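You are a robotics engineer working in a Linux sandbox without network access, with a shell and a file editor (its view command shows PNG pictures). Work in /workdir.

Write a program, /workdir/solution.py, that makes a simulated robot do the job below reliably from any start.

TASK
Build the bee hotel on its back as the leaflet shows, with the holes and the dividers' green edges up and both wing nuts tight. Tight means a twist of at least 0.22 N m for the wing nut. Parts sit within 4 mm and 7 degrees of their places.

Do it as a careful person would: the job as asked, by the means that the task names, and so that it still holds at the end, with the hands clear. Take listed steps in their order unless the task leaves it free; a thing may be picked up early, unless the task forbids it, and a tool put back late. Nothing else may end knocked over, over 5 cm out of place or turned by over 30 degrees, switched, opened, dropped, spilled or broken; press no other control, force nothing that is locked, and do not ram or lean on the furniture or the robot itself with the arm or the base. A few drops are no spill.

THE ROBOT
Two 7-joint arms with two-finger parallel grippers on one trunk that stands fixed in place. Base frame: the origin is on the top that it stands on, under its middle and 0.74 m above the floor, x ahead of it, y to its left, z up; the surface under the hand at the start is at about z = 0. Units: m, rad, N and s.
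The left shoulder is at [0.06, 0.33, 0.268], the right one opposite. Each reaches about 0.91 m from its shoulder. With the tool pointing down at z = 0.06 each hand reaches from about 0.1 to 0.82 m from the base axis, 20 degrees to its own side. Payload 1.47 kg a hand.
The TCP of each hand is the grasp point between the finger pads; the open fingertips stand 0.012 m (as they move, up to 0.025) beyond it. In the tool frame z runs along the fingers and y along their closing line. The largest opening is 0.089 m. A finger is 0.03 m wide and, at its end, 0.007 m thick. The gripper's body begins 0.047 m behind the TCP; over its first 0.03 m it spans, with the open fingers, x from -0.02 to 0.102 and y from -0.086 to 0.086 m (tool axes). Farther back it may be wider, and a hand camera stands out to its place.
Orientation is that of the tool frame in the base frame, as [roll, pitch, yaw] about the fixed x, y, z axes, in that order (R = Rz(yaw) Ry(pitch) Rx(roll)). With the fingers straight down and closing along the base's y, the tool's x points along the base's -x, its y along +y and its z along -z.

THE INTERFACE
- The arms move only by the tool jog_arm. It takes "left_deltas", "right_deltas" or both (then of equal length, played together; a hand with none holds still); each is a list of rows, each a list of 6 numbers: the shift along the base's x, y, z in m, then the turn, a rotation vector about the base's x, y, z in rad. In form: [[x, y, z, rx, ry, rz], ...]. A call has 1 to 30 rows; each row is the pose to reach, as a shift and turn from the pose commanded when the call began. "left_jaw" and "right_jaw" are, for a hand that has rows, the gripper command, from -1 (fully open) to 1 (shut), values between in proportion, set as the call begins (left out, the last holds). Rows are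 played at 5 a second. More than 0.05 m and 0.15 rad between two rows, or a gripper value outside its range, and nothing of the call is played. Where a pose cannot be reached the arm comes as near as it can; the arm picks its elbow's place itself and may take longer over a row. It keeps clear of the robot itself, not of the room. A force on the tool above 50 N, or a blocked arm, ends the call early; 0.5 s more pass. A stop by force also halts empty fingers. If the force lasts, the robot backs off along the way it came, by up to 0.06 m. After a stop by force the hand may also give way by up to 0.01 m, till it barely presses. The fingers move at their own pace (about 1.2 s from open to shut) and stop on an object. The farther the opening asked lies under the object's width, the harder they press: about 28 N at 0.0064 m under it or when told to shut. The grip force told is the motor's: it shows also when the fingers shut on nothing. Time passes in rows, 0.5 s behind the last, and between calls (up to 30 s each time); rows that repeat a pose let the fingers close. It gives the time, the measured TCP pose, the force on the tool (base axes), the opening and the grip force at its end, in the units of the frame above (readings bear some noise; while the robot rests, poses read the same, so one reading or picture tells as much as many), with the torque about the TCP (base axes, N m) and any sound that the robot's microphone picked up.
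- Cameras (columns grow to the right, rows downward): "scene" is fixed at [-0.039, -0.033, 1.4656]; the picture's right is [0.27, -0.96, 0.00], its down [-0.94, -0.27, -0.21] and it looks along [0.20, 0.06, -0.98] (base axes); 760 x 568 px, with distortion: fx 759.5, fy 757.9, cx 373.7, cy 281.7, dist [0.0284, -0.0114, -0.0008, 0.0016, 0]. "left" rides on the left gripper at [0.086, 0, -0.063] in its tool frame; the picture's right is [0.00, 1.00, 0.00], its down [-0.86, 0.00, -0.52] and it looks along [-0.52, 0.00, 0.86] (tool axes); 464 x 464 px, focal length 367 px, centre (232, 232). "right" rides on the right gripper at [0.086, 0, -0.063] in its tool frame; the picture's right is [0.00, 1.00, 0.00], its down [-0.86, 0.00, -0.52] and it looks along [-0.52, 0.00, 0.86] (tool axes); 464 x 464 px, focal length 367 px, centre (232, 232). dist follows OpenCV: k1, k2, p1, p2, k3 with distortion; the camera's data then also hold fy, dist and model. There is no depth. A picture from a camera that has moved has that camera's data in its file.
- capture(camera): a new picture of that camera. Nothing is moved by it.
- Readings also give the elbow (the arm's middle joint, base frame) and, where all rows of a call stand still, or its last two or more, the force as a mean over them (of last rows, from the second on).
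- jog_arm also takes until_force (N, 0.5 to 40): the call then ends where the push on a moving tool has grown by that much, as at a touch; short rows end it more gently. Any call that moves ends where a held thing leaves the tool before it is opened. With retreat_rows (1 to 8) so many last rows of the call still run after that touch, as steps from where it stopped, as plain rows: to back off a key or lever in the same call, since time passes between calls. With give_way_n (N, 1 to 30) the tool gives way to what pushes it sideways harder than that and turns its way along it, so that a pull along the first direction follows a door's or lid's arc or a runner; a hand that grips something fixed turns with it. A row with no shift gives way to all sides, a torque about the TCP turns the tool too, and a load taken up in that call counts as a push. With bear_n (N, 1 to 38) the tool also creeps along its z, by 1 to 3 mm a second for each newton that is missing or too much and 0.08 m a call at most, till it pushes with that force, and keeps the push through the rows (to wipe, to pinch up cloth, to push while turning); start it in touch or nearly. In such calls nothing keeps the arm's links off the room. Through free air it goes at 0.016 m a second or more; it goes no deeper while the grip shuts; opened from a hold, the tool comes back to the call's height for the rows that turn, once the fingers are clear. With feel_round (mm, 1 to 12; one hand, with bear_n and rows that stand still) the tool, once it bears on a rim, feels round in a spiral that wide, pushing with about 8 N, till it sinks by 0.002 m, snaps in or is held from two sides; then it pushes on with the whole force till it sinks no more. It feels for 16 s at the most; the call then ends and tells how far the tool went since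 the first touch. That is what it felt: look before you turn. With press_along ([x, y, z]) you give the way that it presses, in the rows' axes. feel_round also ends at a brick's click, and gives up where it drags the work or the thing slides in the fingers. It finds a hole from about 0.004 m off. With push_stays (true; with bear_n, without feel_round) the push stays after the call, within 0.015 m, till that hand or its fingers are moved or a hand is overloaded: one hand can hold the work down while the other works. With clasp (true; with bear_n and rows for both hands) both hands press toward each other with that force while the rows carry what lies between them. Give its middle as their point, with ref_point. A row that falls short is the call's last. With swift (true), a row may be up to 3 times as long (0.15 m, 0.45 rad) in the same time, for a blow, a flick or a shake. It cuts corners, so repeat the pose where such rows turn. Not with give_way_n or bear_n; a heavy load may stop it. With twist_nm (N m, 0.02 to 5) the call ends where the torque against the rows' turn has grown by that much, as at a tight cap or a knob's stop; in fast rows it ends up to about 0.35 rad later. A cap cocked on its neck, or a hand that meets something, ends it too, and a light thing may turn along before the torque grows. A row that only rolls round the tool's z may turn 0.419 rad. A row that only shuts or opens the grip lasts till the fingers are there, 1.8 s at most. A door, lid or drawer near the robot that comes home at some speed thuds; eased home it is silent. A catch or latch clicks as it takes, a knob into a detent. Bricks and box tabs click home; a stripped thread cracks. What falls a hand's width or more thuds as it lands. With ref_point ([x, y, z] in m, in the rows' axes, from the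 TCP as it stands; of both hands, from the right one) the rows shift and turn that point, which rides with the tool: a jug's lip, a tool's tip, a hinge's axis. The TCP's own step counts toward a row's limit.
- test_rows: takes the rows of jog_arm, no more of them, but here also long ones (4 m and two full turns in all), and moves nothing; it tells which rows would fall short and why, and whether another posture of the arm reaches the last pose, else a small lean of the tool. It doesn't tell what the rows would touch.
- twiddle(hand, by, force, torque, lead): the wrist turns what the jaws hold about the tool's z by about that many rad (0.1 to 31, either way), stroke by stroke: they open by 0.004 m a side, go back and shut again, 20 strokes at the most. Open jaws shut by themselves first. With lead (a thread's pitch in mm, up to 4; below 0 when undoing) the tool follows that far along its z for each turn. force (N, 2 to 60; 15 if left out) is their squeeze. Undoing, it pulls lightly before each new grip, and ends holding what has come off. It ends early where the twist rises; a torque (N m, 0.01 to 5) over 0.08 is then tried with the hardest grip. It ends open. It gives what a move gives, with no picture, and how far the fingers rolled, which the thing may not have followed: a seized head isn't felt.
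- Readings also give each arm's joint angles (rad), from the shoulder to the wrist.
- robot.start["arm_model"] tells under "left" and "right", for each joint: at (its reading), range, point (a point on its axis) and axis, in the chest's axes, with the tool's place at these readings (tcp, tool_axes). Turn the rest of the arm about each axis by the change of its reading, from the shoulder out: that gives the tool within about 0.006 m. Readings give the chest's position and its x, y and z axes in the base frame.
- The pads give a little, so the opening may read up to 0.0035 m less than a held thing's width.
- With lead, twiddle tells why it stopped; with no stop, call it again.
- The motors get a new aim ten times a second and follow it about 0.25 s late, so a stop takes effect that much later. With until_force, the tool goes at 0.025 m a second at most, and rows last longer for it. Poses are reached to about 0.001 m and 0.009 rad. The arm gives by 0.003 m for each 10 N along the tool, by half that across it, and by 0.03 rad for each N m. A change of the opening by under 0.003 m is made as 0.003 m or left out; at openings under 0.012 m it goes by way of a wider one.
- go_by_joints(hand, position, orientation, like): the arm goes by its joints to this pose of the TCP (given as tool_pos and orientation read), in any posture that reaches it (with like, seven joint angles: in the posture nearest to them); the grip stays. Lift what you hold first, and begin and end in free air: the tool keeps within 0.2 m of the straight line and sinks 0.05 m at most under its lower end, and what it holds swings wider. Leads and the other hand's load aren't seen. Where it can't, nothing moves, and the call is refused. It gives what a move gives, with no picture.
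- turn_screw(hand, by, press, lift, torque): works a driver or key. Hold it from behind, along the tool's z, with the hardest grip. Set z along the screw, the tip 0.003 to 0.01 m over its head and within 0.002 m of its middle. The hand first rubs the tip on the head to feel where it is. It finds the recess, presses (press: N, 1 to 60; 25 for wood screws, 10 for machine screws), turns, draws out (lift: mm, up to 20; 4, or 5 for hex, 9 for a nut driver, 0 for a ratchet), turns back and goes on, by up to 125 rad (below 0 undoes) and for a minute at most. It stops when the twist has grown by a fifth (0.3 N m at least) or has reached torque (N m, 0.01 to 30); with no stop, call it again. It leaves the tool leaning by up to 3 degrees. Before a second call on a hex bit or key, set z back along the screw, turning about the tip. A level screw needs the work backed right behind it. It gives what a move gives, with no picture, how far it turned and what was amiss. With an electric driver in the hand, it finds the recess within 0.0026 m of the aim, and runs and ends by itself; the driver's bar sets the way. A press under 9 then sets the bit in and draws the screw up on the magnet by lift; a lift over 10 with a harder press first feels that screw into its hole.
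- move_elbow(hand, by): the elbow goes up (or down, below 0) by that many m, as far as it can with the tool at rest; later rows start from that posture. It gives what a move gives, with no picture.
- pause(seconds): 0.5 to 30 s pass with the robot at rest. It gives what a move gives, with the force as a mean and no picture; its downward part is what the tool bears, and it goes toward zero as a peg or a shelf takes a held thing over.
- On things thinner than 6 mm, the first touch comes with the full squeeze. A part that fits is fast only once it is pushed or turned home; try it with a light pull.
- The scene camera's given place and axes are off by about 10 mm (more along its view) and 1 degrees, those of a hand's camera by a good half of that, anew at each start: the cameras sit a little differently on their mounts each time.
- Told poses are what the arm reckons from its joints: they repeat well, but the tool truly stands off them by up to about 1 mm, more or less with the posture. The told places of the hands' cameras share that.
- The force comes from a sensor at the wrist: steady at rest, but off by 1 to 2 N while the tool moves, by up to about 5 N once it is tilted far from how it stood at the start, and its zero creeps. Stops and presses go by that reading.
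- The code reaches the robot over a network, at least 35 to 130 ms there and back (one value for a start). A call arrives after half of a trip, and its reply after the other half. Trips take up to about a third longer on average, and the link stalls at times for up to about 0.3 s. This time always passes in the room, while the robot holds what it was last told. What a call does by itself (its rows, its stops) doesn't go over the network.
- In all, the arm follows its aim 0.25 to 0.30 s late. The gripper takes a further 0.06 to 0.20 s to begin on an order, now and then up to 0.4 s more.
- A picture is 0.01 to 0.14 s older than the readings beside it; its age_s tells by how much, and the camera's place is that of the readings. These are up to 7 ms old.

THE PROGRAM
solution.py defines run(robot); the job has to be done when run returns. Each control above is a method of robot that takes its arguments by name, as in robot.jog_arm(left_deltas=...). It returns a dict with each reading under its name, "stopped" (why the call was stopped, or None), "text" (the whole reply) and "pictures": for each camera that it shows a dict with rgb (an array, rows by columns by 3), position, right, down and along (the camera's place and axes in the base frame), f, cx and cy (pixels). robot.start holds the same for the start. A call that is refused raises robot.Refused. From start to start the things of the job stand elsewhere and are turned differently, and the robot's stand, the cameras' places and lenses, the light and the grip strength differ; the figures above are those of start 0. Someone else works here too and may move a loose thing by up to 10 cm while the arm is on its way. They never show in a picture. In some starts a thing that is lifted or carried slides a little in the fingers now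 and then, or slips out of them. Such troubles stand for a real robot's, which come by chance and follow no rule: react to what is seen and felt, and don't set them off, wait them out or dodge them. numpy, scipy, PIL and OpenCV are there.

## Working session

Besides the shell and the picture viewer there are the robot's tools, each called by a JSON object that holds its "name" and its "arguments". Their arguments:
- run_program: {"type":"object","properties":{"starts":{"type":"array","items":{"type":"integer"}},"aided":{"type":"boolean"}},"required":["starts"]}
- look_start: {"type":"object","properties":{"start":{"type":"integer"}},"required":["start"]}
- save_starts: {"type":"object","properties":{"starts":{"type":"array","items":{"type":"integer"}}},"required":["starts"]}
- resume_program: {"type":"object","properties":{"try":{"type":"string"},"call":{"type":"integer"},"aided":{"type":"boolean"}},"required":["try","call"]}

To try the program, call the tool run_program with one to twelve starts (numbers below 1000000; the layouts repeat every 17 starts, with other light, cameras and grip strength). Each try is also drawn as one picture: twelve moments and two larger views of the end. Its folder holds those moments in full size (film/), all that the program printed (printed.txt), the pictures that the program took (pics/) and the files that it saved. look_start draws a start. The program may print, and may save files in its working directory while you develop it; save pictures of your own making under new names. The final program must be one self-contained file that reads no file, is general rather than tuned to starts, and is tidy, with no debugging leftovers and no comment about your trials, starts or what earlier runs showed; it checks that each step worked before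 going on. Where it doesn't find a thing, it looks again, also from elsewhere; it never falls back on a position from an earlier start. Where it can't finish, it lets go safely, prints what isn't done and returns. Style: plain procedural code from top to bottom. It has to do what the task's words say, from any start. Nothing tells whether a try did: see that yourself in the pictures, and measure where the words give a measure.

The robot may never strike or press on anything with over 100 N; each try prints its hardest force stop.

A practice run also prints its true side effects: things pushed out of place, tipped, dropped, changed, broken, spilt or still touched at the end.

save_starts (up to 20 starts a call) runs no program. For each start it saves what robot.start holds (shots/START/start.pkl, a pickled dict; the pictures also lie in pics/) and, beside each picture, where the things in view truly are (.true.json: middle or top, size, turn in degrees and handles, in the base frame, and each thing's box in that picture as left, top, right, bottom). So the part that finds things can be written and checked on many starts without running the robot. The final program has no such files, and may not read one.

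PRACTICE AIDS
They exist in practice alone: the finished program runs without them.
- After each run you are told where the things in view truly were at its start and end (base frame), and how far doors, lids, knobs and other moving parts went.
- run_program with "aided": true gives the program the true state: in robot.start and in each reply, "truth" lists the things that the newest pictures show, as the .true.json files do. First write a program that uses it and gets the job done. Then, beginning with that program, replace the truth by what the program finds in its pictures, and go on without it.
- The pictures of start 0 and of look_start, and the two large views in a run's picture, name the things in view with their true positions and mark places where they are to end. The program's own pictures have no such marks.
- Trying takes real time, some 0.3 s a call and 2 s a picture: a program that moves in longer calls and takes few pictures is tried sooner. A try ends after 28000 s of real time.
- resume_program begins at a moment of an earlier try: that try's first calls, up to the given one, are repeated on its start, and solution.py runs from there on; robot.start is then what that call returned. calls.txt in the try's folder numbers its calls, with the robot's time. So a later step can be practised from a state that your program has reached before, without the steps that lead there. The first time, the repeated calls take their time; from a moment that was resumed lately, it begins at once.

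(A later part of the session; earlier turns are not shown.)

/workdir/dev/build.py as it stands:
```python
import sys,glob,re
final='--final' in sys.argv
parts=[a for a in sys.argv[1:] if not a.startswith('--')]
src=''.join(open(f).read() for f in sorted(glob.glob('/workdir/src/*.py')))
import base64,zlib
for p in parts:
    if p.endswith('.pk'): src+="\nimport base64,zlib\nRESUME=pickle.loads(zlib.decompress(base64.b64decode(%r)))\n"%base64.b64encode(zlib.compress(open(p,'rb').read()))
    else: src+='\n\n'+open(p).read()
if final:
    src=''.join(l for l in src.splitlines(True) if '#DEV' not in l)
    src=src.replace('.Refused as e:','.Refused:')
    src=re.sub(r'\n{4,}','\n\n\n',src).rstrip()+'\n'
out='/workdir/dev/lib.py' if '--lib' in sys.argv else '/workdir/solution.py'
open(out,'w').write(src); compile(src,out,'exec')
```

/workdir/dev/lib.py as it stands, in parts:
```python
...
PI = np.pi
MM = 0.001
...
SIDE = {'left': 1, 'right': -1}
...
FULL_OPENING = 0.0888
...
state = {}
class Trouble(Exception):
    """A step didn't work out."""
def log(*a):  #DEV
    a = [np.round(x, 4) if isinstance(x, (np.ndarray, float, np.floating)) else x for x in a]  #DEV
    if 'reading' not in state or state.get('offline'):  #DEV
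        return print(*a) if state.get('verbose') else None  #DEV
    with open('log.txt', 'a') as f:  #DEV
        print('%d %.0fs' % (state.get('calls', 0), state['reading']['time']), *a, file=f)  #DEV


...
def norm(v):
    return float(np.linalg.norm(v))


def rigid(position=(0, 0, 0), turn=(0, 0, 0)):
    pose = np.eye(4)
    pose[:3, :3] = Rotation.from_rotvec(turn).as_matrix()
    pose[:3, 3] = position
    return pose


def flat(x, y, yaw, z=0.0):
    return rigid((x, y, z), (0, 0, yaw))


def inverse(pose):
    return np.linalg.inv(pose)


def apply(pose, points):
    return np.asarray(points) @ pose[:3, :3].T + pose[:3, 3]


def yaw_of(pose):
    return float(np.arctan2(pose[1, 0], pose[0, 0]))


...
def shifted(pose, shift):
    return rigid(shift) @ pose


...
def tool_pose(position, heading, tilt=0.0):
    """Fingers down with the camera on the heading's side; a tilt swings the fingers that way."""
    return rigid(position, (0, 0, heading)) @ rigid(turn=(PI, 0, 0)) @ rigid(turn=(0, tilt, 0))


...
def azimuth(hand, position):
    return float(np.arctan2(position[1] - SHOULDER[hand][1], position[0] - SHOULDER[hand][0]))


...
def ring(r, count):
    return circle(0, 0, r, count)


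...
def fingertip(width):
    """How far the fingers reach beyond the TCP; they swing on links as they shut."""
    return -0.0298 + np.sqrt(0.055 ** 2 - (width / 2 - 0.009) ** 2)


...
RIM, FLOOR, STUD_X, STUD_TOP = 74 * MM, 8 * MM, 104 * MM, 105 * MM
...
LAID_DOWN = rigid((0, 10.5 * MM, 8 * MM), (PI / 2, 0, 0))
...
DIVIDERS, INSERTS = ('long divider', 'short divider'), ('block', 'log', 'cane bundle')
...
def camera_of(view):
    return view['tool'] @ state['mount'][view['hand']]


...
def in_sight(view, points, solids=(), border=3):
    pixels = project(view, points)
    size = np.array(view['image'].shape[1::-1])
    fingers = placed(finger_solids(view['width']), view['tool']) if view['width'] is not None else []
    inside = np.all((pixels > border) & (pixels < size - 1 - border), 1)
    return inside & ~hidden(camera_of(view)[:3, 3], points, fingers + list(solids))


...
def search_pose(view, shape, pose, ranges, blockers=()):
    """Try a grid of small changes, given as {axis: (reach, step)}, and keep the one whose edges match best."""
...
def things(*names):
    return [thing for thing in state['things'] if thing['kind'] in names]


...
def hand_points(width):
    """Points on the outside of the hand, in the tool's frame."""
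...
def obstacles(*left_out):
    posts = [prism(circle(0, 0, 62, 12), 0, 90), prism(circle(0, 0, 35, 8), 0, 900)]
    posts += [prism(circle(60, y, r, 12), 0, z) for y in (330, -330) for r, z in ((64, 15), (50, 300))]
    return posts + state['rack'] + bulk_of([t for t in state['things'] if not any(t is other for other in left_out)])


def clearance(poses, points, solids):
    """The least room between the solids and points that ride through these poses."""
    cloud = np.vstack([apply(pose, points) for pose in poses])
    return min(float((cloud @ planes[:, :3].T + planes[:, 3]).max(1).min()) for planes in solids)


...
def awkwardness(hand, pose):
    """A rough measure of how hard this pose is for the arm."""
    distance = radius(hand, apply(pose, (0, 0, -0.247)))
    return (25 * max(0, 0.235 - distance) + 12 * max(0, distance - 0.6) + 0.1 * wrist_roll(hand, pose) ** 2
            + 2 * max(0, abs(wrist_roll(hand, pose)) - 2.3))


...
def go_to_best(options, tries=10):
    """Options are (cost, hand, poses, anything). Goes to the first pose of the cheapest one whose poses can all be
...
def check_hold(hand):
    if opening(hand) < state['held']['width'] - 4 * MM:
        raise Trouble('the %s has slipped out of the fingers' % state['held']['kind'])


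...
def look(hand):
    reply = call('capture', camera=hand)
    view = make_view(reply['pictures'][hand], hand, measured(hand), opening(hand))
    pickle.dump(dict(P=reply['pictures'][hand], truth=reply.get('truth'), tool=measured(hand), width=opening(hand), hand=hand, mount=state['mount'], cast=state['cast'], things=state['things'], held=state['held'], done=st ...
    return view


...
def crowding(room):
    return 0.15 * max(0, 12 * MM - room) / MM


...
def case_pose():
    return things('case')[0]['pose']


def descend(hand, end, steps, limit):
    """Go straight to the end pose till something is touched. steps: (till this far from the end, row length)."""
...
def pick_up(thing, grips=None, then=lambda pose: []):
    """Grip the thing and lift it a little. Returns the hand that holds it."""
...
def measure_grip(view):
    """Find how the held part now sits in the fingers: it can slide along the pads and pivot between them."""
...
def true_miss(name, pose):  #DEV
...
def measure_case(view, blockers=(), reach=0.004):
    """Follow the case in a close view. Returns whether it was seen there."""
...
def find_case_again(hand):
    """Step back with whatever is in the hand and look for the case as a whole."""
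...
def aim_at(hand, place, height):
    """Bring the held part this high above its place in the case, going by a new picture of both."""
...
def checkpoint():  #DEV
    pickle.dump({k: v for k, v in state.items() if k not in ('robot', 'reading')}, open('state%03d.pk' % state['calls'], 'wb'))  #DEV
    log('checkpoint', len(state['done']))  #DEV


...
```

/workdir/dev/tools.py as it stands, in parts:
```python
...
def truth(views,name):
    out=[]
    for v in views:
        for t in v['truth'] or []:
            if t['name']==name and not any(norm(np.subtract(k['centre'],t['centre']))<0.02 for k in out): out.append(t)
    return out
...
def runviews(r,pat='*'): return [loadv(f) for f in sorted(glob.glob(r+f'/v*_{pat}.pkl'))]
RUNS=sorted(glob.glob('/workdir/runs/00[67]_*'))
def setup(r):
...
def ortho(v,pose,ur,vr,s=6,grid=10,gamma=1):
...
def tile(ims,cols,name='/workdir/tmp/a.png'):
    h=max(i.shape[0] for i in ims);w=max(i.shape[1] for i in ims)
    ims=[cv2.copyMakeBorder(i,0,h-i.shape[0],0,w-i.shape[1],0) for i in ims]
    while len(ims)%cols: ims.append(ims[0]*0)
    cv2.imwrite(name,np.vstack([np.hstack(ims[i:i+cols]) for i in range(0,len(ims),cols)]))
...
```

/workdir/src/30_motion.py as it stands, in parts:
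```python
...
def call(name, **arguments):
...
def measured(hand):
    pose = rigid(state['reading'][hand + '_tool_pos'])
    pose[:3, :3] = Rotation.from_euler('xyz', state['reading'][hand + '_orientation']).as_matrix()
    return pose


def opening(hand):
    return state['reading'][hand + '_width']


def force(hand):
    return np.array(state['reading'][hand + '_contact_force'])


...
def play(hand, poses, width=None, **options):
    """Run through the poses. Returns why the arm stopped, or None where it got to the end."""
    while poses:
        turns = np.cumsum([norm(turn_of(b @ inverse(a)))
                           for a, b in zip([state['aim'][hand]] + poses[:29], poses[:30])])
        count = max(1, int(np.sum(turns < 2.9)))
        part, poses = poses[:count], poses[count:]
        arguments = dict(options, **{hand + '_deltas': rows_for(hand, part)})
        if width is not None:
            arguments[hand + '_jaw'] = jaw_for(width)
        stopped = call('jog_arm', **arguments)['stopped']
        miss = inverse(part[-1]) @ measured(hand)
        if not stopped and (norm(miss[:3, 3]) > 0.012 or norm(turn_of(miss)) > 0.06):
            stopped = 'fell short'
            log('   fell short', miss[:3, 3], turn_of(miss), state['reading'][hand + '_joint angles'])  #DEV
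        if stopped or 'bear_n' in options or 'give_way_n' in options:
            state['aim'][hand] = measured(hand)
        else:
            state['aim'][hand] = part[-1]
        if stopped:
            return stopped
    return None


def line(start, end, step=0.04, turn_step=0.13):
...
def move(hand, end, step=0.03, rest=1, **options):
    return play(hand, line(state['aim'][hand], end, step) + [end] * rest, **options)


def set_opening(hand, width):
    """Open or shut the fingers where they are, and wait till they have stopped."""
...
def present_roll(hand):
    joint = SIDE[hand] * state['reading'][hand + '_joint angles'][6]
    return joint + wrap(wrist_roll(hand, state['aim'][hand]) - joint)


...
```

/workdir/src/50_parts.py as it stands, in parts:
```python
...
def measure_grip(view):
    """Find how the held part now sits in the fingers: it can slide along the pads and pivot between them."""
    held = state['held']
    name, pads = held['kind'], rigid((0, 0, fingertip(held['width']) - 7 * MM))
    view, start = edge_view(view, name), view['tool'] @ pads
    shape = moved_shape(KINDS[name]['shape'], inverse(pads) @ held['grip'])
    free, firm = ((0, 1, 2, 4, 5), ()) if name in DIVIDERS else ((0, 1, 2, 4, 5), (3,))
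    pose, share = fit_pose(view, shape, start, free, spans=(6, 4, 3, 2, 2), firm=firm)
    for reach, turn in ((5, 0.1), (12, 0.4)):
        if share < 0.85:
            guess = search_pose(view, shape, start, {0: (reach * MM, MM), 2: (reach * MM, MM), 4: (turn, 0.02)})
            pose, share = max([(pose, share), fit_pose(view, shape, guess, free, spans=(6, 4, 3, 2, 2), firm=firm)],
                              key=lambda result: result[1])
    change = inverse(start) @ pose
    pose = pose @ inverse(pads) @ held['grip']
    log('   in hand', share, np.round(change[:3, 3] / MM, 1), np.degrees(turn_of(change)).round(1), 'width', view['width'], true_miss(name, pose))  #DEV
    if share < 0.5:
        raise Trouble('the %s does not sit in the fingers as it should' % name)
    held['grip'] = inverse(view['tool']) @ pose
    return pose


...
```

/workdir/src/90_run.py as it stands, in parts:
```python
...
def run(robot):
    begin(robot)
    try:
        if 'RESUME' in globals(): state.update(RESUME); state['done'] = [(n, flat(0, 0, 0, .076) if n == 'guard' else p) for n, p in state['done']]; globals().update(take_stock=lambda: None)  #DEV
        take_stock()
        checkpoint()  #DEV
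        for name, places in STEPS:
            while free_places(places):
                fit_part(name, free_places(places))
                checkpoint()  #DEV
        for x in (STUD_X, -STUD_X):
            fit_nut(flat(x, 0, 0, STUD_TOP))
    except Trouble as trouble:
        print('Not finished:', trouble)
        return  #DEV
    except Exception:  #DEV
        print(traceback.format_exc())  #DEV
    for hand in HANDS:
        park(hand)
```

```bash
cd /workdir && grep -i -c "crack" runs/015_start0/log.txt; cat > src/60_nuts.py <<'E'
# ---------------------------------------------------------------- the wing nuts

PITCH, NUT_SEAT, TIGHT = 1.25 * MM, 96 * MM, 0.32


def raise_elbow(hand):
    if state['reading'][hand + '_elbow'][2] < 0.42:
        call('move_elbow', hand=hand, by=0.3)
        log('   elbow', state['reading'][hand + '_elbow'])  #DEV


def stand_nut_up(nut):
    """Take a lying nut by its wing tips, tip it up at a free spot till it can only settle on its base, and let go."""
    hand = pick_up(nut)
    measure_grip(look(hand))
    held, options, solids = state['held'], [], obstacles()
    for x in (0.36, 0.42, 0.48):
        for y in np.array([0.34, 0.4, 0.46]) * SIDE[hand]:
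            heading = azimuth(hand, (x, y)) - SIDE[hand] * 1.4
            pose = tool_pose((0, 0, 0), heading, 1.22)
            base = apply(pose @ held['grip'] @ LAID_DOWN, np.c_[ring(8, 24), np.zeros(24)] * MM)
            pose = shifted(pose, (x - base[:, 0].mean(), y - base[:, 1].mean(), -base[:, 2].min()))
            stations = [tool_pose((x, y, 0.2), heading), shifted(pose, (0, 0, 0.08)), pose]
            room = clearance([p for a, b in zip(stations, stations[1:]) for p in line(a, b)], hand_points(0.07), solids)
            if room > 5 * MM:
                cost = crowding(room - 0.05) + 3 * np.hypot(x - 0.45, abs(y) - 0.4)
                options.append((cost, hand, stations, flat(x, y, heading + PI / 2)))
    option = go_to_best(options)
    if option is None:
        raise Trouble('there is no free spot to stand a wing nut up')
    above, over, pose = option[2]
    raise_elbow(hand)
    log('stand at', option[3][:2, 3], option[0], state['reading'][hand + '_joint angles'])  #DEV
    stopped = play(hand, line(above, over) + line(over, shifted(pose, (0, 0, 0.008)), 0.015))
    log('   tilted', state['reading'][hand + '_joint angles'], state['reading'][hand + '_elbow'])  #DEV
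    check_hold(hand)
    if stopped:
        raise Trouble('the hand cannot tip the wing nut up')
    descend(hand, shifted(pose, (0, 0, -MM)), [(0, MM)], 3)
    log('   set down', (measured(hand) - pose)[:3, 3] / MM, force(hand))  #DEV
    set_opening(hand, 0.06)
    state['held'] = None
    state['things'].append({'kind': 'standing nut', 'pose': option[3]})
    play(hand, line(state['aim'][hand], over, 0.02) + line(over, above))
    raise_elbow(hand)


def twist(hand, angle, step, **options):
    """Turn clockwise about the fingers' axis, sinking with the thread; a turn back keeps the height."""
    start, count = state['aim'][hand], int(np.ceil(abs(angle) / step))
    turns = np.arange(1, count + 1) * angle / count
    return play(hand, [start @ rigid((0, 0, max(0, turn) * PITCH / (2 * PI)), (0, 0, turn)) for turn in turns], **options)


def torque(hand):
    return state['reading'][hand + '_moment'][2]


def start_nut(hand, stud):
    """Set the held nut on the stud and turn it till the thread has it. Returns the nut's pose."""
    for _ in range(5):
        options = []
        for turn in np.arange(12) * PI / 6:
            place = stud @ flat(0, 0, turn)
            pose = case_pose() @ place @ inverse(state['held']['grip'])
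            facing_case = -np.sign(stud[0, 3]) * np.cos(yaw_of(pose) - yaw_of(case_pose()))
            cost = awkwardness(hand, pose) + awkwardness(hand, pose @ flat(0, 0, PI / 2)) - 1.5 * facing_case
            options.append((cost, hand, [shifted(pose, (0, 0, 0.04)), pose, pose @ flat(0, 0, PI / 2)], place))
        option = go_to_best(options)
        if option is None:
            raise Trouble('the stud cannot be reached')
        log('nut on', stud[0, 3], 'cost', option[0])  #DEV
        if not (aim_at(hand, option[3], 0.02) and aim_at(hand, option[3], 4 * MM)):
            find_case_again(hand)
            continue
        above, free = state['aim'][hand], force(hand)
        descend(hand, shifted(above, (0, 0, -8 * MM)), [(0, 0.7 * MM)], 3)
        log('   touch', (measured(hand) - above)[:3, 3] / MM, force(hand) - free)  #DEV
        touch = shifted(above, (0, 0, measured(hand)[2, 3] - above[2, 3]))
        move(hand, shifted(touch, (0, 0, -0.7 * MM)))
        twist(hand, PI / 2, 0.12, twist_nm=0.12)
        log('   first turn', (measured(hand) - above)[:3, 3] / MM, force(hand) - free, torque(hand), opening(hand))  #DEV
        turned = state['aim'][hand]
        move(hand, shifted(turned, (0, 0, 2.5 * MM)), step=0.8 * MM, rest=2)
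        pull = free[2] - force(hand)[2]
        log('   pull', (measured(hand) - above)[:3, 3] / MM, force(hand) - free, opening(hand))  #DEV
        if pull > 2:
            move(hand, shifted(turned, (0, 0, 0.7 * MM)))
            nut = state['aim'][hand] @ state['held']['grip']
            set_opening(hand, 0.05)
            state['held'] = None
            return flat(*nut[:2, 3], yaw_of(nut), nut[2, 3])
        move(hand, shifted(state['aim'][hand], (0, 0, 0.03)), step=0.01)
        check_hold(hand)
    raise Trouble('the wing nut does not catch the thread')


def wing_grip(hand, nut):
    """Bring the open fingers to both sides of the wings, with a stroke's room in the wrist, and shut them."""
    start = state['aim'][hand]
    most = PI / 2 + 0.3 - present_roll(hand)
    back = most - (yaw_of(start) + most - yaw_of(nut)) % PI
    end = tool_pose(apply(nut, (0, 0, 12.5 * MM + fingertip(3 * MM))), yaw_of(start))
    shares = np.linspace(0, 1, int(abs(back) / 0.4) + 3)[1:]
    play(hand, [end @ flat(0, 0, -back * share) for share in shares])
    width = set_opening(hand, 0)
    if not 1.5 * MM < width < 7 * MM:
        raise Trouble('the wings of the nut are not between the fingers')


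def screw_down(hand, nut):
    """Turn the nut down in half turns, slowly near its seat, till it takes the wanted twist. Returns its pose."""
    for _ in range(24):
        slack = torque(hand)
        wing_grip(hand, nut)
        start, angle = state['aim'][hand], min(PI, present_roll(hand) + PI / 2 + 0.3)
        near = nut[2, 3] - NUT_SEAT < 2.2 * MM
        stopped = twist(hand, angle, 0.06 if near else 0.35, twist_nm=0.15)
        log('   stroke', round(angle, 2), 'z', nut[2, 3] / MM, force(hand), torque(hand) - slack, opening(hand), state['reading'][hand + '_joint angles'][6], true_miss('standing nut', nut))  #DEV
        for _ in range(25 if stopped or torque(hand) - slack > 0.1 else 0):
            if torque(hand) - slack > TIGHT:
                break
            play(hand, [state['aim'][hand] @ flat(0, 0, 0.015)] * 2)
            log('      proof', torque(hand) - slack, yaw_of(measured(hand)), opening(hand))  #DEV
        reached = torque(hand) - slack
        turn = (yaw_of(start) - yaw_of(measured(hand)) + 1) % (2 * PI) - 1
        nut = nut @ flat(0, 0, -turn, -turn * PITCH / (2 * PI))
        set_opening(hand, 0.05)
        if reached > TIGHT:
            return nut
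    raise Trouble('the wing nut does not get tight')


def fit_nut(stud):
    if not things('standing nut'):
        stand_nut_up(things('lying nut')[0])
    hand = pick_up(things('standing nut')[0])
    nut = start_nut(hand, stud)
    checkpoint()  #DEV
    nut = screw_down(hand, nut)
    look(hand)  #DEV
    log('tight at', nut[2, 3] / MM, true_miss('standing nut', nut))  #DEV
    move(hand, shifted(state['aim'][hand], (0, 0, 0.06)), width=FULL_OPENING)
    view = look(hand)
    measure_case(view, reach=0.015)
    checkpoint()  #DEV


E
sed -i 's/count = max(1, int(np.sum(turns < 2.9)))/count = max(1, int(np.sum(turns < 3.2)))/' src/30_motion.py
python3 dev/build.py runs/012_start0/state319.pk
```

```text
0
```

{"name": "resume_program", "arguments": {"try": "012_start0", "call": 318, "aided": true}}

```text
start 0: the program ran to its end; ended at 486 s after 31 calls; force stops 0; side effects: none; picture: runs/016_start0/film.png
truly, at the start (base frame, m): hotel case middle [0.408, 0.051, 0.053], turned -87.0 degrees; long divider middle [0.318, 0.35, 0.039], turned -90.0 degrees; short divider middle [0.242, 0.35, 0.039], turned -90.0 degrees; short divider middle [0.28, 0.35, 0.039], turned -90.0 degrees; drilled block middle [0.203, 0.121, 0.033], turned 138.0 degrees; drilled block middle [0.512, -0.115, 0.033], turned -31.0 degrees; drilled log middle [0.254, -0.283, 0.033], turned -4.0 degrees; drilled log middle [0.364, -0.208, 0.033], turned -82.0 degrees; cane bundle middle [0.272, -0.195, 0.033], turned 85.0 degrees; cane bundle middle [0.147, -0.131, 0.033], turned -136.0 degrees; mesh guard middle [0.45, 0.432, 0.01], turned 97.0 degrees; wing nut middle [0.217, -0.047, 0.008], turned -136.0 degrees; wing nut middle [0.312, -0.359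, 0.008], turned 93.0 degrees
truly, at the end (base frame, m): hotel case middle [0.407, 0.052, 0.053], turned -87.0 degrees; long divider middle [0.377, 0.05, 0.041], turned 93.0 degrees; short divider middle [0.377, 0.022, 0.041], turned 3.0 degrees; short divider middle [0.374, 0.078, 0.041], turned 3.0 degrees; drilled block middle [0.352, -0.008, 0.041], turned 92.0 degrees; drilled block middle [0.401, 0.108, 0.041], turned -88.0 degrees; drilled log middle [0.346, 0.104, 0.041], turned -34.0 degrees; drilled log middle [0.407, -0.004, 0.041], turned -153.0 degrees; cane bundle middle [0.348, 0.048, 0.041], turned 87.0 degrees; cane bundle middle [0.404, 0.052, 0.041], turned -81.0 degrees; mesh guard middle [0.376, 0.05, 0.086], turned -87.0 degrees; wing nut middle [0.217, -0.047, 0.008], turned -136.0 degrees; wing nut middle [0.382, -0.054, 0.114], turned 93.0 degrees
Traceback (most recent call last):
  File "solution.py", line 1491, in run
    fit_nut(flat(x, 0, 0, STUD_TOP))
    ~~~~~~~^^^^^^^^^^^^^^^^^^^^^^^^^
  File "solution.py", line 1442, in fit_nut
    nut = screw_down(hand, nut)
  File "solution.py", line 1417, in screw_down
    wing_grip(hand, nut)
    ~~~~~~~~~^^^^^^^^^^^
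  File "solution.py", line 1407, in wing_grip
    play(hand, [end @ flat(0, 0, -back * share) for share in shares])
    ~~~~^^^^^^^^^^^^^^^^^^^^^^^^^^^^^^^^^^^^^^^^^^^^^^^^^^^^^^^^^^^^^
  File "solution.py", line 717, in play
    stopped = call('jog_arm', **arguments)['stopped']
              ~~~~^^^^^^^^^^^^^^^^^^^^^^^^
  File "solution.py", line 664, in call
    reply = getattr(state['robot'], name)(**arguments)
Refused: row 1 steps farther than a row can; nothing moved
```

```bash
cd /workdir && cat runs/016_start0/log.txt | cut -c1-200 | tail -12
```

```text
333 463s    case 0.9687 [ 0.2723 -0.3723] -0.0415 TRUE [-0.  -0.5  0.5] yaw 0.1 tilt 0
335 464s    in hand 0.9196 [ 0.2  0.  -0.2] [ 0.   0.1 -0.1] width 0.0377 TRUE [-0.2  1.4  1.8] yaw 0.2 tilt 1
335 464s    case 0.9162 [ 0.1128 -0.0296] 0.015 TRUE [-0.  -0.4  0.5] yaw 0.1 tilt 0
337 465s    in hand 0.9263 [-0.2 -0.   0.2] [ 0.  -0.1  0.2] width 0.0377 TRUE [-0.1  1.4  2. ] yaw 0.3 tilt 0
337 465s    case 0.9422 [0.0341 0.2333] -0.0196 TRUE [-0.2 -0.4  0.5] yaw 0.1 tilt 0
339 467s    in hand 0.9205 [ 0.  0. -0.] [ 0.   0.  -0.2] width 0.0377 TRUE [0.  1.5 1.5] yaw 0.2 tilt 1
339 467s    case 0.8745 [-0.0255 -0.4905] -0.0035 TRUE [ 0.3 -0.4  0.5] yaw 0.1 tilt 0
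341 471s    stop: stopped in row 12 (right hand): the force on the tool changed by as much as was asked; the commanded pose now 
341 471s    touch [-0.1809 -0.5024 -6.2244] [ 0.  -0.3  0.5]
343 475s    first turn [-0.3809 -0.4024 -7.2244] [-0.3 -2.3  0.3] 0.01 0.0377
344 477s    pull [-0.0809 -0.1024 -6.2244] [ 0.2  1.8 -7. ] 0.0377
346 480s checkpoint 10
```

```bash
cd /workdir && cat runs/016_start0/log.txt | cut -c1-200 | head -12;  python3 dev/build.py --lib && python3 dev/tools.py 016 3 1.1 327 333 339
```

```text
319 448s checkpoint 10
321 449s pick standing nut right cost 0.196 at [ 0.48 -0.4 ] lean 0.0
322 449s      seen lying nut 0.6472 0.0485 [ 0.4029 -0.4688] 1.5623
322 449s      seen standing nut 0.9023 0.9688 [ 0.4794 -0.4015] -0.3334
325 452s    near 0.032 0.9662 [-0.1065  0.1166] 0.003 TRUE [-0.5 -0.4 -0.5] yaw -0.1 tilt 0
327 455s    near 0 0.9375 [ 0.0924 -0.0103] 0.0001 TRUE [-0.4 -0.4 -0.5] yaw -0.1 tilt 0
329 458s    width 0.0377 force [ 0.2 -0.2  0.1]
332 463s nut on 0.104 cost -1.3734
333 463s    in hand 0.9495 [-1.2 -0.   2.3] [-0.  -0.5  0.5] width 0.0377 TRUE [0.1 1.7 1.7] yaw 0.3 tilt 1
333 463s    case 0.9687 [ 0.2723 -0.3723] -0.0415 TRUE [-0.  -0.5  0.5] yaw 0.1 tilt 0
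335 464s    in hand 0.9196 [ 0.2  0.  -0.2] [ 0.   0.1 -0.1] width 0.0377 TRUE [-0.2  1.4  1.8] yaw 0.2 tilt 1
335 464s    case 0.9162 [ 0.1128 -0.0296] 0.015 TRUE [-0.  -0.4  0.5] yaw 0.1 tilt 0
```

View /workdir/tmp/a.png

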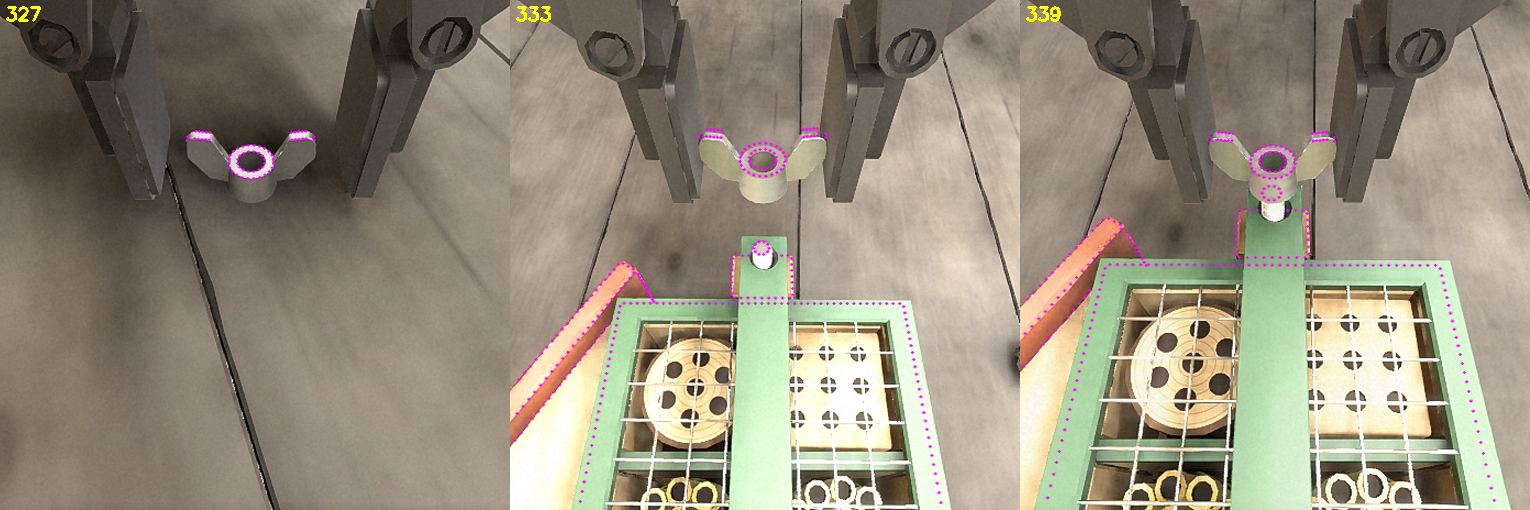

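```bash
cd /workdir && python3 - <<'E'
p='src/50_parts.py'; s=open(p).read()
s=s.replace("""    free, firm = ((0, 1, 2, 4, 5), ()) if name in DIVIDERS else ((0, 1, 2, 4, 5), (3,))
""","""    free = (0, 1, 4, 5) if name == 'standing nut' else (0, 1, 2, 4, 5)
    firm = () if name in DIVIDERS else (3,)
""")
s=s.replace("""            guess = search_pose(view, shape, start, {0: (reach * MM, MM), 2: (reach * MM, MM), 4: (turn, 0.02)})
""","""            ranges = {axis: (reach * MM, MM) if axis < 3 else (turn, 0.02) for axis in (0, 2, 4) if axis in free}
            guess = search_pose(view, shape, start, ranges)
""")
open(p,'w').write(s)
p='src/60_nuts.py'; s=open(p).read()
s=s.replace("""    end = tool_pose(apply(nut, (0, 0, 12.5 * MM + fingertip(3 * MM))), yaw_of(start))
    shares = np.linspace(0, 1, int(abs(back) / 0.4) + 3)[1:]
    play(hand, [end @ flat(0, 0, -back * share) for share in shares])
""","""    level = tool_pose(apply(nut, (0, 0, 12.5 * MM + fingertip(3 * MM))), yaw_of(start))
    turns = np.linspace(0, back, int(abs(back) / 0.4) + 2)
    play(hand, [level @ flat(0, 0, -turn) for turn in turns])
""")
s=s.replace("aim_at(hand, option[3], 4 * MM)","aim_at(hand, option[3], 6 * MM)").replace("shifted(above, (0, 0, -8 * MM))","shifted(above, (0, 0, -10 * MM))")
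s=s.replace("""        move(hand, shifted(state['aim'][hand], (0, 0, 0.03)), step=0.01)
        check_hold(hand)
""","""        move(hand, shifted(state['aim'][hand], (0, 0, 0.03)), step=0.01)
        check_hold(hand)
        slid = (touch @ state['held']['grip'])[2, 3] - STUD_TOP
        state['held']['grip'] = shifted(state['held']['grip'], (0, 0, max(slid, -MM)))
""")
open(p,'w').write(s)
E
python3 dev/build.py runs/012_start0/state319.pk
```

```text
(no output)
```

{"name": "resume_program", "arguments": {"try": "012_start0", "call": 318, "aided": true}}

```text
start 0: the program ran to its end; ended at 874 s after 249 calls; force stops 0; side effects: none; picture: runs/017_start0/film.png
truly, at the start (base frame, m): hotel case middle [0.408, 0.051, 0.053], turned -87.0 degrees; long divider middle [0.318, 0.35, 0.039], turned -90.0 degrees; short divider middle [0.242, 0.35, 0.039], turned -90.0 degrees; short divider middle [0.28, 0.35, 0.039], turned -90.0 degrees; drilled block middle [0.203, 0.121, 0.033], turned 138.0 degrees; drilled block middle [0.512, -0.115, 0.033], turned -31.0 degrees; drilled log middle [0.254, -0.283, 0.033], turned -4.0 degrees; drilled log middle [0.364, -0.208, 0.033], turned -82.0 degrees; cane bundle middle [0.272, -0.195, 0.033], turned 85.0 degrees; cane bundle middle [0.147, -0.131, 0.033], turned -136.0 degrees; mesh guard middle [0.45, 0.432, 0.01], turned 97.0 degrees; wing nut middle [0.217, -0.047, 0.008], turned -136.0 degrees; wing nut middle [0.312, -0.359, 0.008], turned 93.0 degrees
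truly, at the end (base frame, m): hotel case middle [0.408, 0.052, 0.053], turned -88.0 degrees; long divider middle [0.377, 0.051, 0.041], turned 92.0 degrees; short divider middle [0.378, 0.023, 0.041], turned 3.0 degrees; short divider middle [0.375, 0.079, 0.041], turned 2.0 degrees; drilled block middle [0.352, -0.007, 0.041], turned 91.0 degrees; drilled block middle [0.402, 0.109, 0.041], turned -88.0 degrees; drilled log middle [0.347, 0.105, 0.041], turned -35.0 degrees; drilled log middle [0.407, -0.004, 0.041], turned -154.0 degrees; cane bundle middle [0.349, 0.049, 0.041], turned 86.0 degrees; cane bundle middle [0.405, 0.052, 0.041], turned -81.0 degrees; mesh guard middle [0.377, 0.05, 0.086], turned -88.0 degrees; wing nut middle [0.373, 0.155, 0.106], turned -113.0 degrees; wing nut middle [0.381, -0.053, 0.106], turned 144.0 degrees
```

```bash
cd /workdir && cat runs/017_start0/log.txt | cut -c1-170 | tail -n +8
```

```text
332 463s nut on 0.104 cost -1.3734
333 463s    in hand 0.933 [0.7 0.  0. ] [ 0.  -0.4  0.6] width 0.0377 TRUE [-0.2 -0.6  0.2] yaw 0.8 tilt 0
333 463s    case 0.9374 [ 0.152  -0.4523] -0.0856 TRUE [ 0.1 -0.6  0.5] yaw 0.2 tilt 0
335 464s    in hand 0.9135 [-0. -0. -0.] [ 0. -0. -0.] width 0.0377 TRUE [-0.1 -1.1 -0.2] yaw 0.1 tilt 1
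335 464s    case 0.9293 [0.2325 0.1102] 0.1245 TRUE [-0.1 -0.4  0.5] yaw 0.0 tilt 0
337 465s    in hand 0.903 [-0. -0.  0.] [0. 0. 0.] width 0.0377 TRUE [ 0.1 -0.7 -0.3] yaw 0.1 tilt 1
337 465s    case 0.9496 [-0.3181 -0.0281] -0.0498 TRUE [-0.  -0.7  0.5] yaw 0.1 tilt 0
339 467s    in hand 0.8909 [ 0. -0.  0.] [ 0. -0. -0.] width 0.0377 TRUE [ 0.7 -0.6  0.1] yaw 0.0 tilt 0
339 467s    case 0.8358 [ 0.345 -0.311] -0.0336 TRUE [ 0.3 -0.3  0.5] yaw 0.1 tilt 0
341 471s    stop: stopped in row 13 (right hand): the force on the tool changed by as much as was asked; the commanded pose now 
341 471s    touch [-0.7084 -0.4566 -6.9027] [ 0.7  1.4 -2.7]
343 476s    first turn [ 0.0916  0.2434 -7.3027] [ 0.1  0.4 -0.1] 0.03 0.0377
344 478s    pull [-0.4084 -0.0566 -7.3027] [ 0.2  1.5 -6.5] 0.0377
346 480s checkpoint 10
350 487s    stroke 2.79 z 103.5088 [-2.6 -4.8  2.9] 0.05 0.0031 1.943 TRUE [ 0.  -0.8 -1. ] yaw 20.0 tilt 0
355 496s    stroke 3.14 z 102.9535 [-0.1 -2.8  0.5] 0.03 0.0031 1.951 TRUE [ 0.   0.2 -1.5] yaw -0.1 tilt 0
360 506s    stroke 3.14 z 102.3289 [ 0.3 -1.1  0. ] 0.03 0.0031 1.955 TRUE [ 0.   0.2 -0.8] yaw -0.2 tilt 0
365 514s    stroke 3.14 z 101.7037 [-0.1 -1.  -0.1] 0.03 0.0031 1.948 TRUE [ 0.   0.2 -1.2] yaw 0.9 tilt 0
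370 524s    stroke 3.14 z 101.0797 [-0.2 -0.1  0.1] 0.03 0.0031 1.936 TRUE [ 0.   0.2 -1.6] yaw 0.6 tilt 0
375 532s    stroke 3.14 z 100.4549 [ 0.  -0.5  0.2] 0.02 0.0031 1.934 TRUE [ 0.   0.2 -1. ] yaw 0.5 tilt 0
380 541s    stroke 3.14 z 99.8303 [ 0.9  2.  -0.1] 0.02 0.0031 1.93 TRUE [ 0.   0.2 -1.3] yaw 0.4 tilt 0
385 550s    stroke 3.14 z 99.2057 [-0.2  2.7 -0.1] 0.04 0.0031 1.934 TRUE [ 0.   0.2 -0.7] yaw 0.3 tilt 0
390 560s    stroke 3.14 z 98.5803 [-0.6  0.8  0.5] 0.02 0.0031 1.929 TRUE [ 0.   0.2 -1.1] yaw 0.4 tilt 0
396 578s    stroke 3.14 z 97.9557 [0.2 3.  0. ] 0.04 0.0031 1.92 TRUE [ 0.   0.2 -1.5] yaw 0.3 tilt 0
402 597s    stroke 3.14 z 97.3317 [-0.1  0.3  0.1] 0.03 0.0031 1.908 TRUE [ 0.   0.2 -0.8] yaw 0.0 tilt 0
408 614s    stop: stopped in row 12 (right hand): the torque grew by the amount asked; the commanded pose is now the measured on
408 614s    stroke 3.14 z 96.7077 [-0.8 -0.2  0.8] -0.08 0.0031 1.176 TRUE [ 0.   0.2 -1.2] yaw 42.7 tilt 0
409 615s       proof 0.14 -0.415 0.0031
410 616s       proof 0.17 -0.431 0.0031
411 617s       proof 0.17 -0.445 0.0031
412 618s       proof 0.23 -0.459 0.0031
413 619s       proof 0.14 -0.475 0.0031
414 620s       proof 0.15 -0.49 0.0031
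415 621s       proof 0.17 -0.504 0.0031
416 622s       proof 0.23 -0.518 0.0031
417 623s       proof 0.2 -0.535 0.0031
418 624s       proof 0.24 -0.546 0.0031
419 625s       proof 0.3 -0.567 0.0031
420 626s       proof 0.32 -0.576 0.0031
421 627s       proof 0.24 -0.597 0.0031
422 628s       proof 0.27 -0.606 0.0031
423 629s       proof 0.29 -0.623 0.0031
424 630s       proof 0.39 -0.637 0.0031
426 632s tight at 96.1841 TRUE [ 0.   0.2 -0.7] yaw 0.5 tilt 0
428 633s    case 0.7229 [-0.5464  0.828 ] 0.2711 TRUE [ 0.5 -0.1  0.5] yaw -0.2 tilt 0
428 633s checkpoint 10
430 639s pick lying nut right cost 0.1549 at [ 0.2178 -0.0475] lean 0.0
431 639s      seen lying nut 0.8046 1.0 [ 0.217  -0.0468] -2.378
434 642s    near 0.032 1.0 [-0.0628 -0.1067] 0.0006 TRUE [ 0.  -0.4  0. ] yaw 0.2 tilt 90
436 645s    near 0 1.0 [ 0.0613 -0.0002] -0.0016 TRUE [ 0.1 -0.3  0. ] yaw 0.3 tilt 90
438 647s    width 0.0377 force [-0.1  0.3  0.7]
440 649s    in hand 0.9636 [ 0.6 -0.  -0.5] [-0.   0.4 -0.3] width 0.0377 TRUE [ 0.7 -0.8 -0.4] yaw -0.2 tilt 90
442 653s stand at [ 0.48 -0.4 ] 0.09 [-1.646, 1.021, 1.861, 2.166, -0.965, 1.482, -0.665]
443 656s    tilted [-1.997, 1.752, 1.237, 2.173, -0.653, 0.981, -1.543] [-0.0117, -0.6099, 0.1982]
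444 659s    set down [0.4013 0.0323 0.5024] [ 1.3 -1.1  3. ]
448 665s pick standing nut right cost 0.196 at [ 0.48 -0.4 ] lean 0.0
449 665s      seen lying nut 0.6355 0.0578 [ 0.4026 -0.4738] -1.9364
449 665s      seen standing nut 0.9289 1.0 [ 0.4798 -0.4004] -0.3332
452 668s    near 0.032 0.9688 [-0.0752  0.1247] 0.0045 TRUE [ 0.2 -0.5 -0.5] yaw -0.2 tilt 0
454 671s    near 0 0.9375 [-0.1816 -0.3039] -0.0043 TRUE [-0.1 -0.7 -0.5] yaw 0.1 tilt 0
456 674s    width 0.0377 force [-0.3  0.1  0.2]
458 676s    test: [0.3708 0.1542 0.1363] (row 27: the arm would meet the robot's body; short by 0.0 m and 0.262 rad; another posture of the arm reaches the last pose)
460 681s nut on -0.104 cost 0.5217
461 681s    in hand 0.9375 [ 0.6 -0.1  0. ] [-0.  -0.2 -0.5] width 0.0377 TRUE [ 0.6  0.4 -0. ] yaw -0.6 tilt 1
461 681s    case 0.8825 [0.4483 0.1064] -0.2089 TRUE [0.3 0.5 0.5] yaw 0.0 tilt 0
463 682s    in hand 0.9531 [ 0. -0.  0.] [ 0.  0. -0.] width 0.0377 TRUE [ 0.5 -0.1 -0.4] yaw -1.2 tilt 1
463 682s    case 0.9713 [-0.0352  0.058 ] -0.0482 TRUE [0.3 0.5 0.5] yaw 0.1 tilt 0
465 683s    in hand 0.9375 [0. 0. 0.] [-0.  0.  0.] width 0.0377 TRUE [ 0.1 -0.  -0.3] yaw -0.7 tilt 1
465 683s    case 0.9611 [-0.1474  0.2437] 0.0443 TRUE [0.1 0.3 0.5] yaw 0.1 tilt 0
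467 684s    in hand 0.9531 [-0. -0.  0.] [ 0.  -0.2  0. ] width 0.0377 TRUE [ 1.  -0.2 -0.2] yaw -1.2 tilt 1
467 684s    case 0.9647 [ 0.054  -0.2003] -0.0864 TRUE [0.2 0.4 0.5] yaw 0.1 tilt 0
469 689s    stop: stopped in row 13 (right hand): the force on the tool changed by as much as was asked; the commanded pose now 
469 689s    touch [-0.0696  0.2459 -7.6056] [-0.3  0.5  0.3]
471 694s    first turn [-0.3696  0.0459 -8.0056] [0.2 0.  0.7] 0.01 0.0377
472 695s    pull [-0.5696  0.0459 -8.0056] [-0.1  0.7 -4.7] 0.0377
474 698s checkpoint 10
478 703s    stroke 0.92 z 103.1064 [-0.3  0.5 -0.1] 0.03 0.0031 2.084 TRUE [ 0.2 -0.4 -0.6] yaw -52.7 tilt 0
483 712s    stroke 3.14 z 102.9239 [ 0.7 -0.3  0.4] 0.04 0.0031 2.072 TRUE [ 0.2 -0.4 -0.4] yaw -0.1 tilt 0
488 722s    stroke 3.14 z 102.2993 [0.3 0.2 0.5] 0.01 0.0031 2.073 TRUE [ 0.2 -0.4 -0.8] yaw -0.2 tilt 0
493 731s    stroke 3.14 z 101.6743 [0.3 0.3 0. ] 0.02 0.0031 2.079 TRUE [ 0.2 -0.4 -1.2] yaw -0.2 tilt 0
498 740s    stroke 3.14 z 101.0489 [-0.3  2.6 -0.1] 0.01 0.0031 2.072 TRUE [ 0.2 -0.4 -0.5] yaw -0.1 tilt 0
503 749s    stroke 3.14 z 100.4243 [ 1.1  1.6 -0.1] 0.05 0.0031 2.073 TRUE [ 0.2 -0.4 -0.9] yaw 0.8 tilt 0
508 758s    stroke 3.14 z 99.7999 [ 0.4 -0.3  0.5] 0.04 0.0031 2.073 TRUE [ 0.2 -0.4 -0.3] yaw -0.4 tilt 0
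513 767s    stroke 3.14 z 99.1747 [-0.2  0.5  0.1] 0.03 0.0031 2.072 TRUE [ 0.2 -0.4 -0.7] yaw -0.3 tilt 0
518 776s    stroke 3.14 z 98.5489 [ 0.   0.1 -0.1] 0.02 0.0031 2.077 TRUE [ 0.2 -0.4 -1. ] yaw -0.1 tilt 0
524 794s    stroke 3.14 z 97.9229 [ 0.5 -0.2 -0.3] 0.03 0.0031 2.082 TRUE [ 0.2 -0.4 -0.4] yaw 0.2 tilt 0
530 813s    stroke 3.14 z 97.2989 [ 0.2  0.1 -0.3] 0.03 0.0031 2.082 TRUE [ 0.2 -0.4 -0.8] yaw -0.1 tilt 0
536 831s    stroke 3.14 z 96.6743 [ 0.2  0.1 -0.2] 0.02 0.0031 2.082 TRUE [ 0.2  0.6 -1.2] yaw -0.2 tilt 0
541 843s    stop: stopped in row 15 (right hand): the torque grew by the amount asked; the commanded pose is now the measured on
541 843s    stroke 3.14 z 96.0497 [ 0.7  2.  -0.1] -0.09 0.0029 -0.045 TRUE [ 0.2  0.6 -0.5] yaw -47.3 tilt 0
542 844s       proof 0.13 1.438 0.0031
543 845s       proof 0.11 1.422 0.0031
544 846s       proof 0.13 1.409 0.0031
545 847s       proof 0.13 1.395 0.0031
546 848s       proof 0.13 1.382 0.0031
547 849s       proof 0.21 1.369 0.0031
548 850s       proof 0.18 1.349 0.0031
549 851s       proof 0.2 1.337 0.0031
550 852s       proof 0.21 1.321 0.0031
551 853s       proof 0.21 1.309 0.0031
552 854s       proof 0.22 1.295 0.0031
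553 855s       proof 0.22 1.28 0.0031
554 856s       proof 0.26 1.264 0.0031
555 857s       proof 0.27 1.25 0.0031
556 858s       proof 0.29 1.237 0.0031
557 859s       proof 0.28 1.218 0.0031
558 860s       proof 0.3 1.206 0.0031
559 862s       proof 0.31 1.189 0.0031
560 862s       proof 0.32 1.178 0.0031
561 864s       proof 0.33 1.162 0.0031
563 865s tight at 95.8284 TRUE [ 1.2  0.6 -0.3] yaw 0.4 tilt 0
565 866s    case 0.8824 [-0.6438 -0.1279] -0.5822 TRUE [0.4 0.1 0.5] yaw -0.3 tilt 0
565 866s checkpoint 10
```

View /workdir/runs/017_start0/film.png

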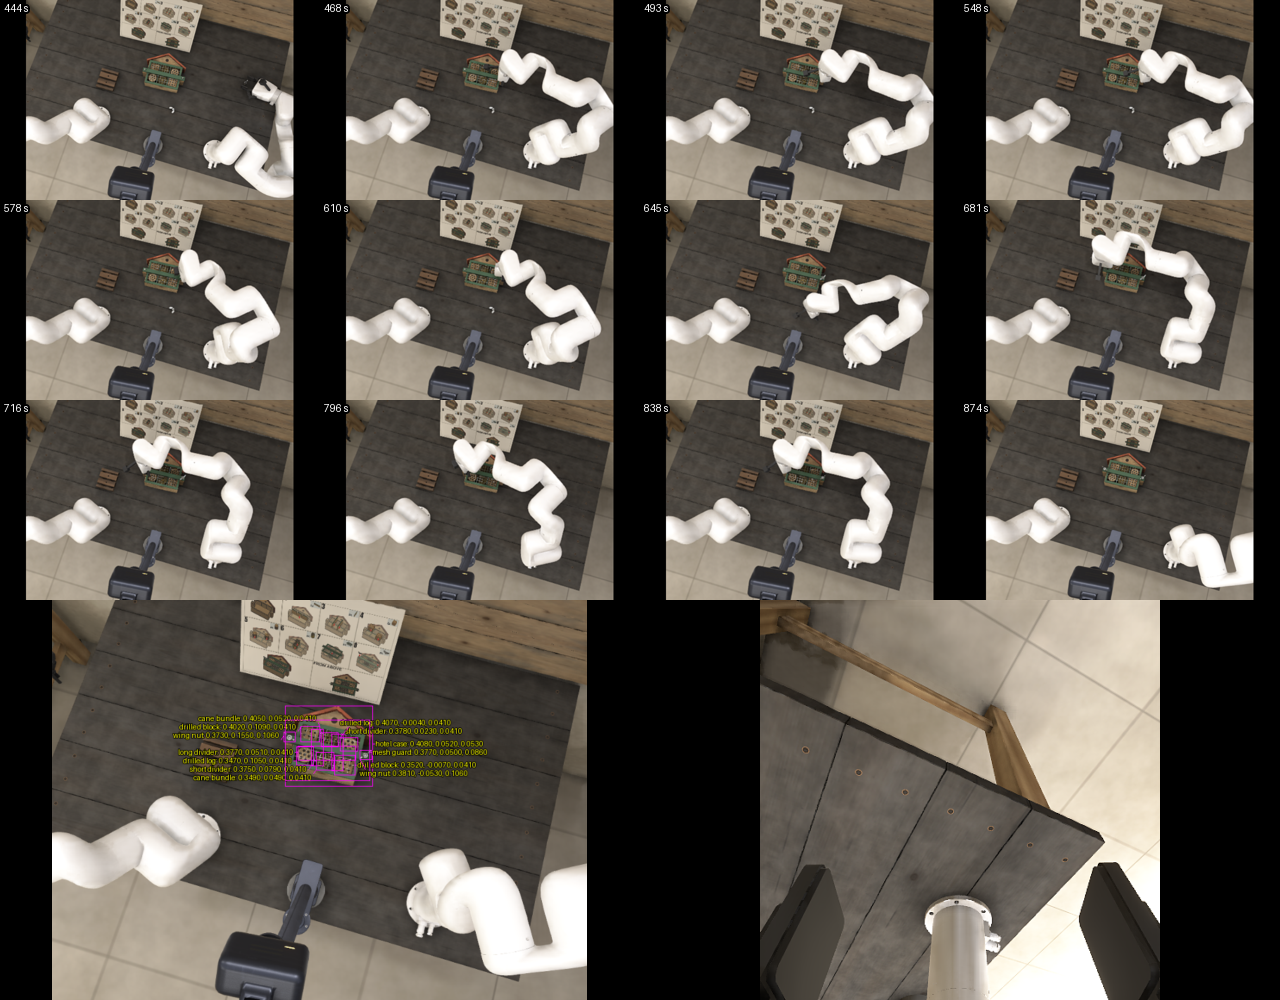

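```bash
cd /workdir && python3 dev/build.py --lib && ls runs/007_start3 | head -40 | tr '\n' ' '; ls shots 2>/dev/null | tr '\n' ' '; cat > dev/leaf.py <<'E'
from tools import *
ims=[]
for r in RUNS:
    setup(r); vs=runviews(r)
    t=truth(vs,'leaflet')
    if not t: print(r,'none'); continue
    t=t[0]
    pose=flat(*t['centre'][:2],np.radians(t['yaw']),t['centre'][2])@rigid(turn=(np.arctan2(0.81,0.587),0,0))
    def merit(v):
        pts=apply(pose,[(x,y,0) for x in (-.2,0,.2) for y in (-.16,-.08)])
        return in_sight(v,pts).sum()-norm(camera_of(v)[:3,3]-pose[:3,3])
    v=max(vs,key=merit)
    ims.append(ortho(v,pose,(-220,220),(-175,0),s=1.15,grid=1000))
tile(ims,3)
E
cd dev && python3 leaf.py
```

```text
calls.txt film film.png log.txt mount.pk pics printed.txt solution.py v005_left_survey.pkl v008_left_survey.pkl v011_left_survey.pkl v014_left_survey.pkl v017_left_calib.pkl v020_left_calib.pkl v023_left_calib.pkl v026_left_calib.pkl v029_left_calib.pkl v032_left_divider.pkl v035_left_divider.pkl v038_left_guard.pkl v044_right_survey.pkl v047_right_survey.pkl v050_right_survey.pkl v053_right_survey.pkl v056_right_calib.pkl v059_right_calib.pkl v062_right_calib.pkl v065_right_calib.pkl v068_right_calib.pkl v071_right_block.pkl v074_right_block.pkl v077_right_log.pkl v080_right_log.pkl v083_right_bundle.pkl v086_right_bundle.pkl v089_right_nut.pkl v092_right_nut.pkl 0 1 10 11 12 13 14 15 16 2 3 4 5 6 7 8 9 
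```

View /workdir/tmp/a.png

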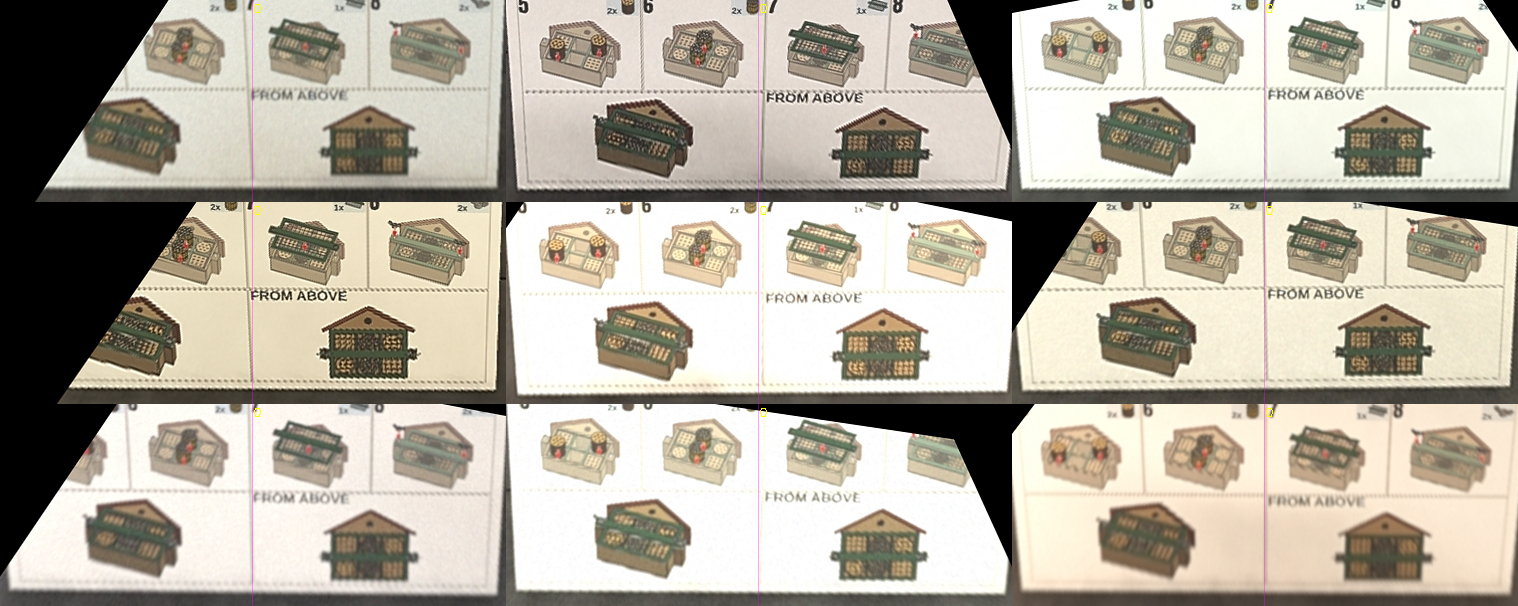

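```bash
cd /workdir && python3 - <<'E'
p='src/60_nuts.py'; s=open(p).read()
old=s[s.index("        for _ in range(25 if stopped"):s.index("        turn = (yaw_of(start)")]
new='''        reached = tighten(hand, slack) if stopped or torque(hand) - slack > 0.12 else 0
'''
s=s.replace(old,new)
s=s.replace('''def screw_down(''','''def tighten(hand, slack):
    """Turn on in small steps till three readings in a row show the wanted twist. Returns their mean."""
    readings = []
    while len(readings) < 3 or (np.mean(readings[-3:]) <= TIGHT and len(readings) < 22):
        play(hand, [state['aim'][hand] @ flat(0, 0, 0.025)] * 2)
        readings.append(torque(hand) - slack)
    log('      proof', np.round(readings, 2).tolist())  #DEV
    return np.mean(readings[-3:])


def screw_down(''')
s=s.replace("0.06 if near else 0.35","0.1 if near else 0.35")
open(p,'w').write(s)
p='src/90_run.py'; s=open(p).read()
s=s.replace("; state['done'] = [(n, flat(0, 0, 0, .076) if n == 'guard' else p) for n, p in state['done']]","")
open(p,'w').write(s)
E
python3 dev/build.py
```

```text
(no output)
```

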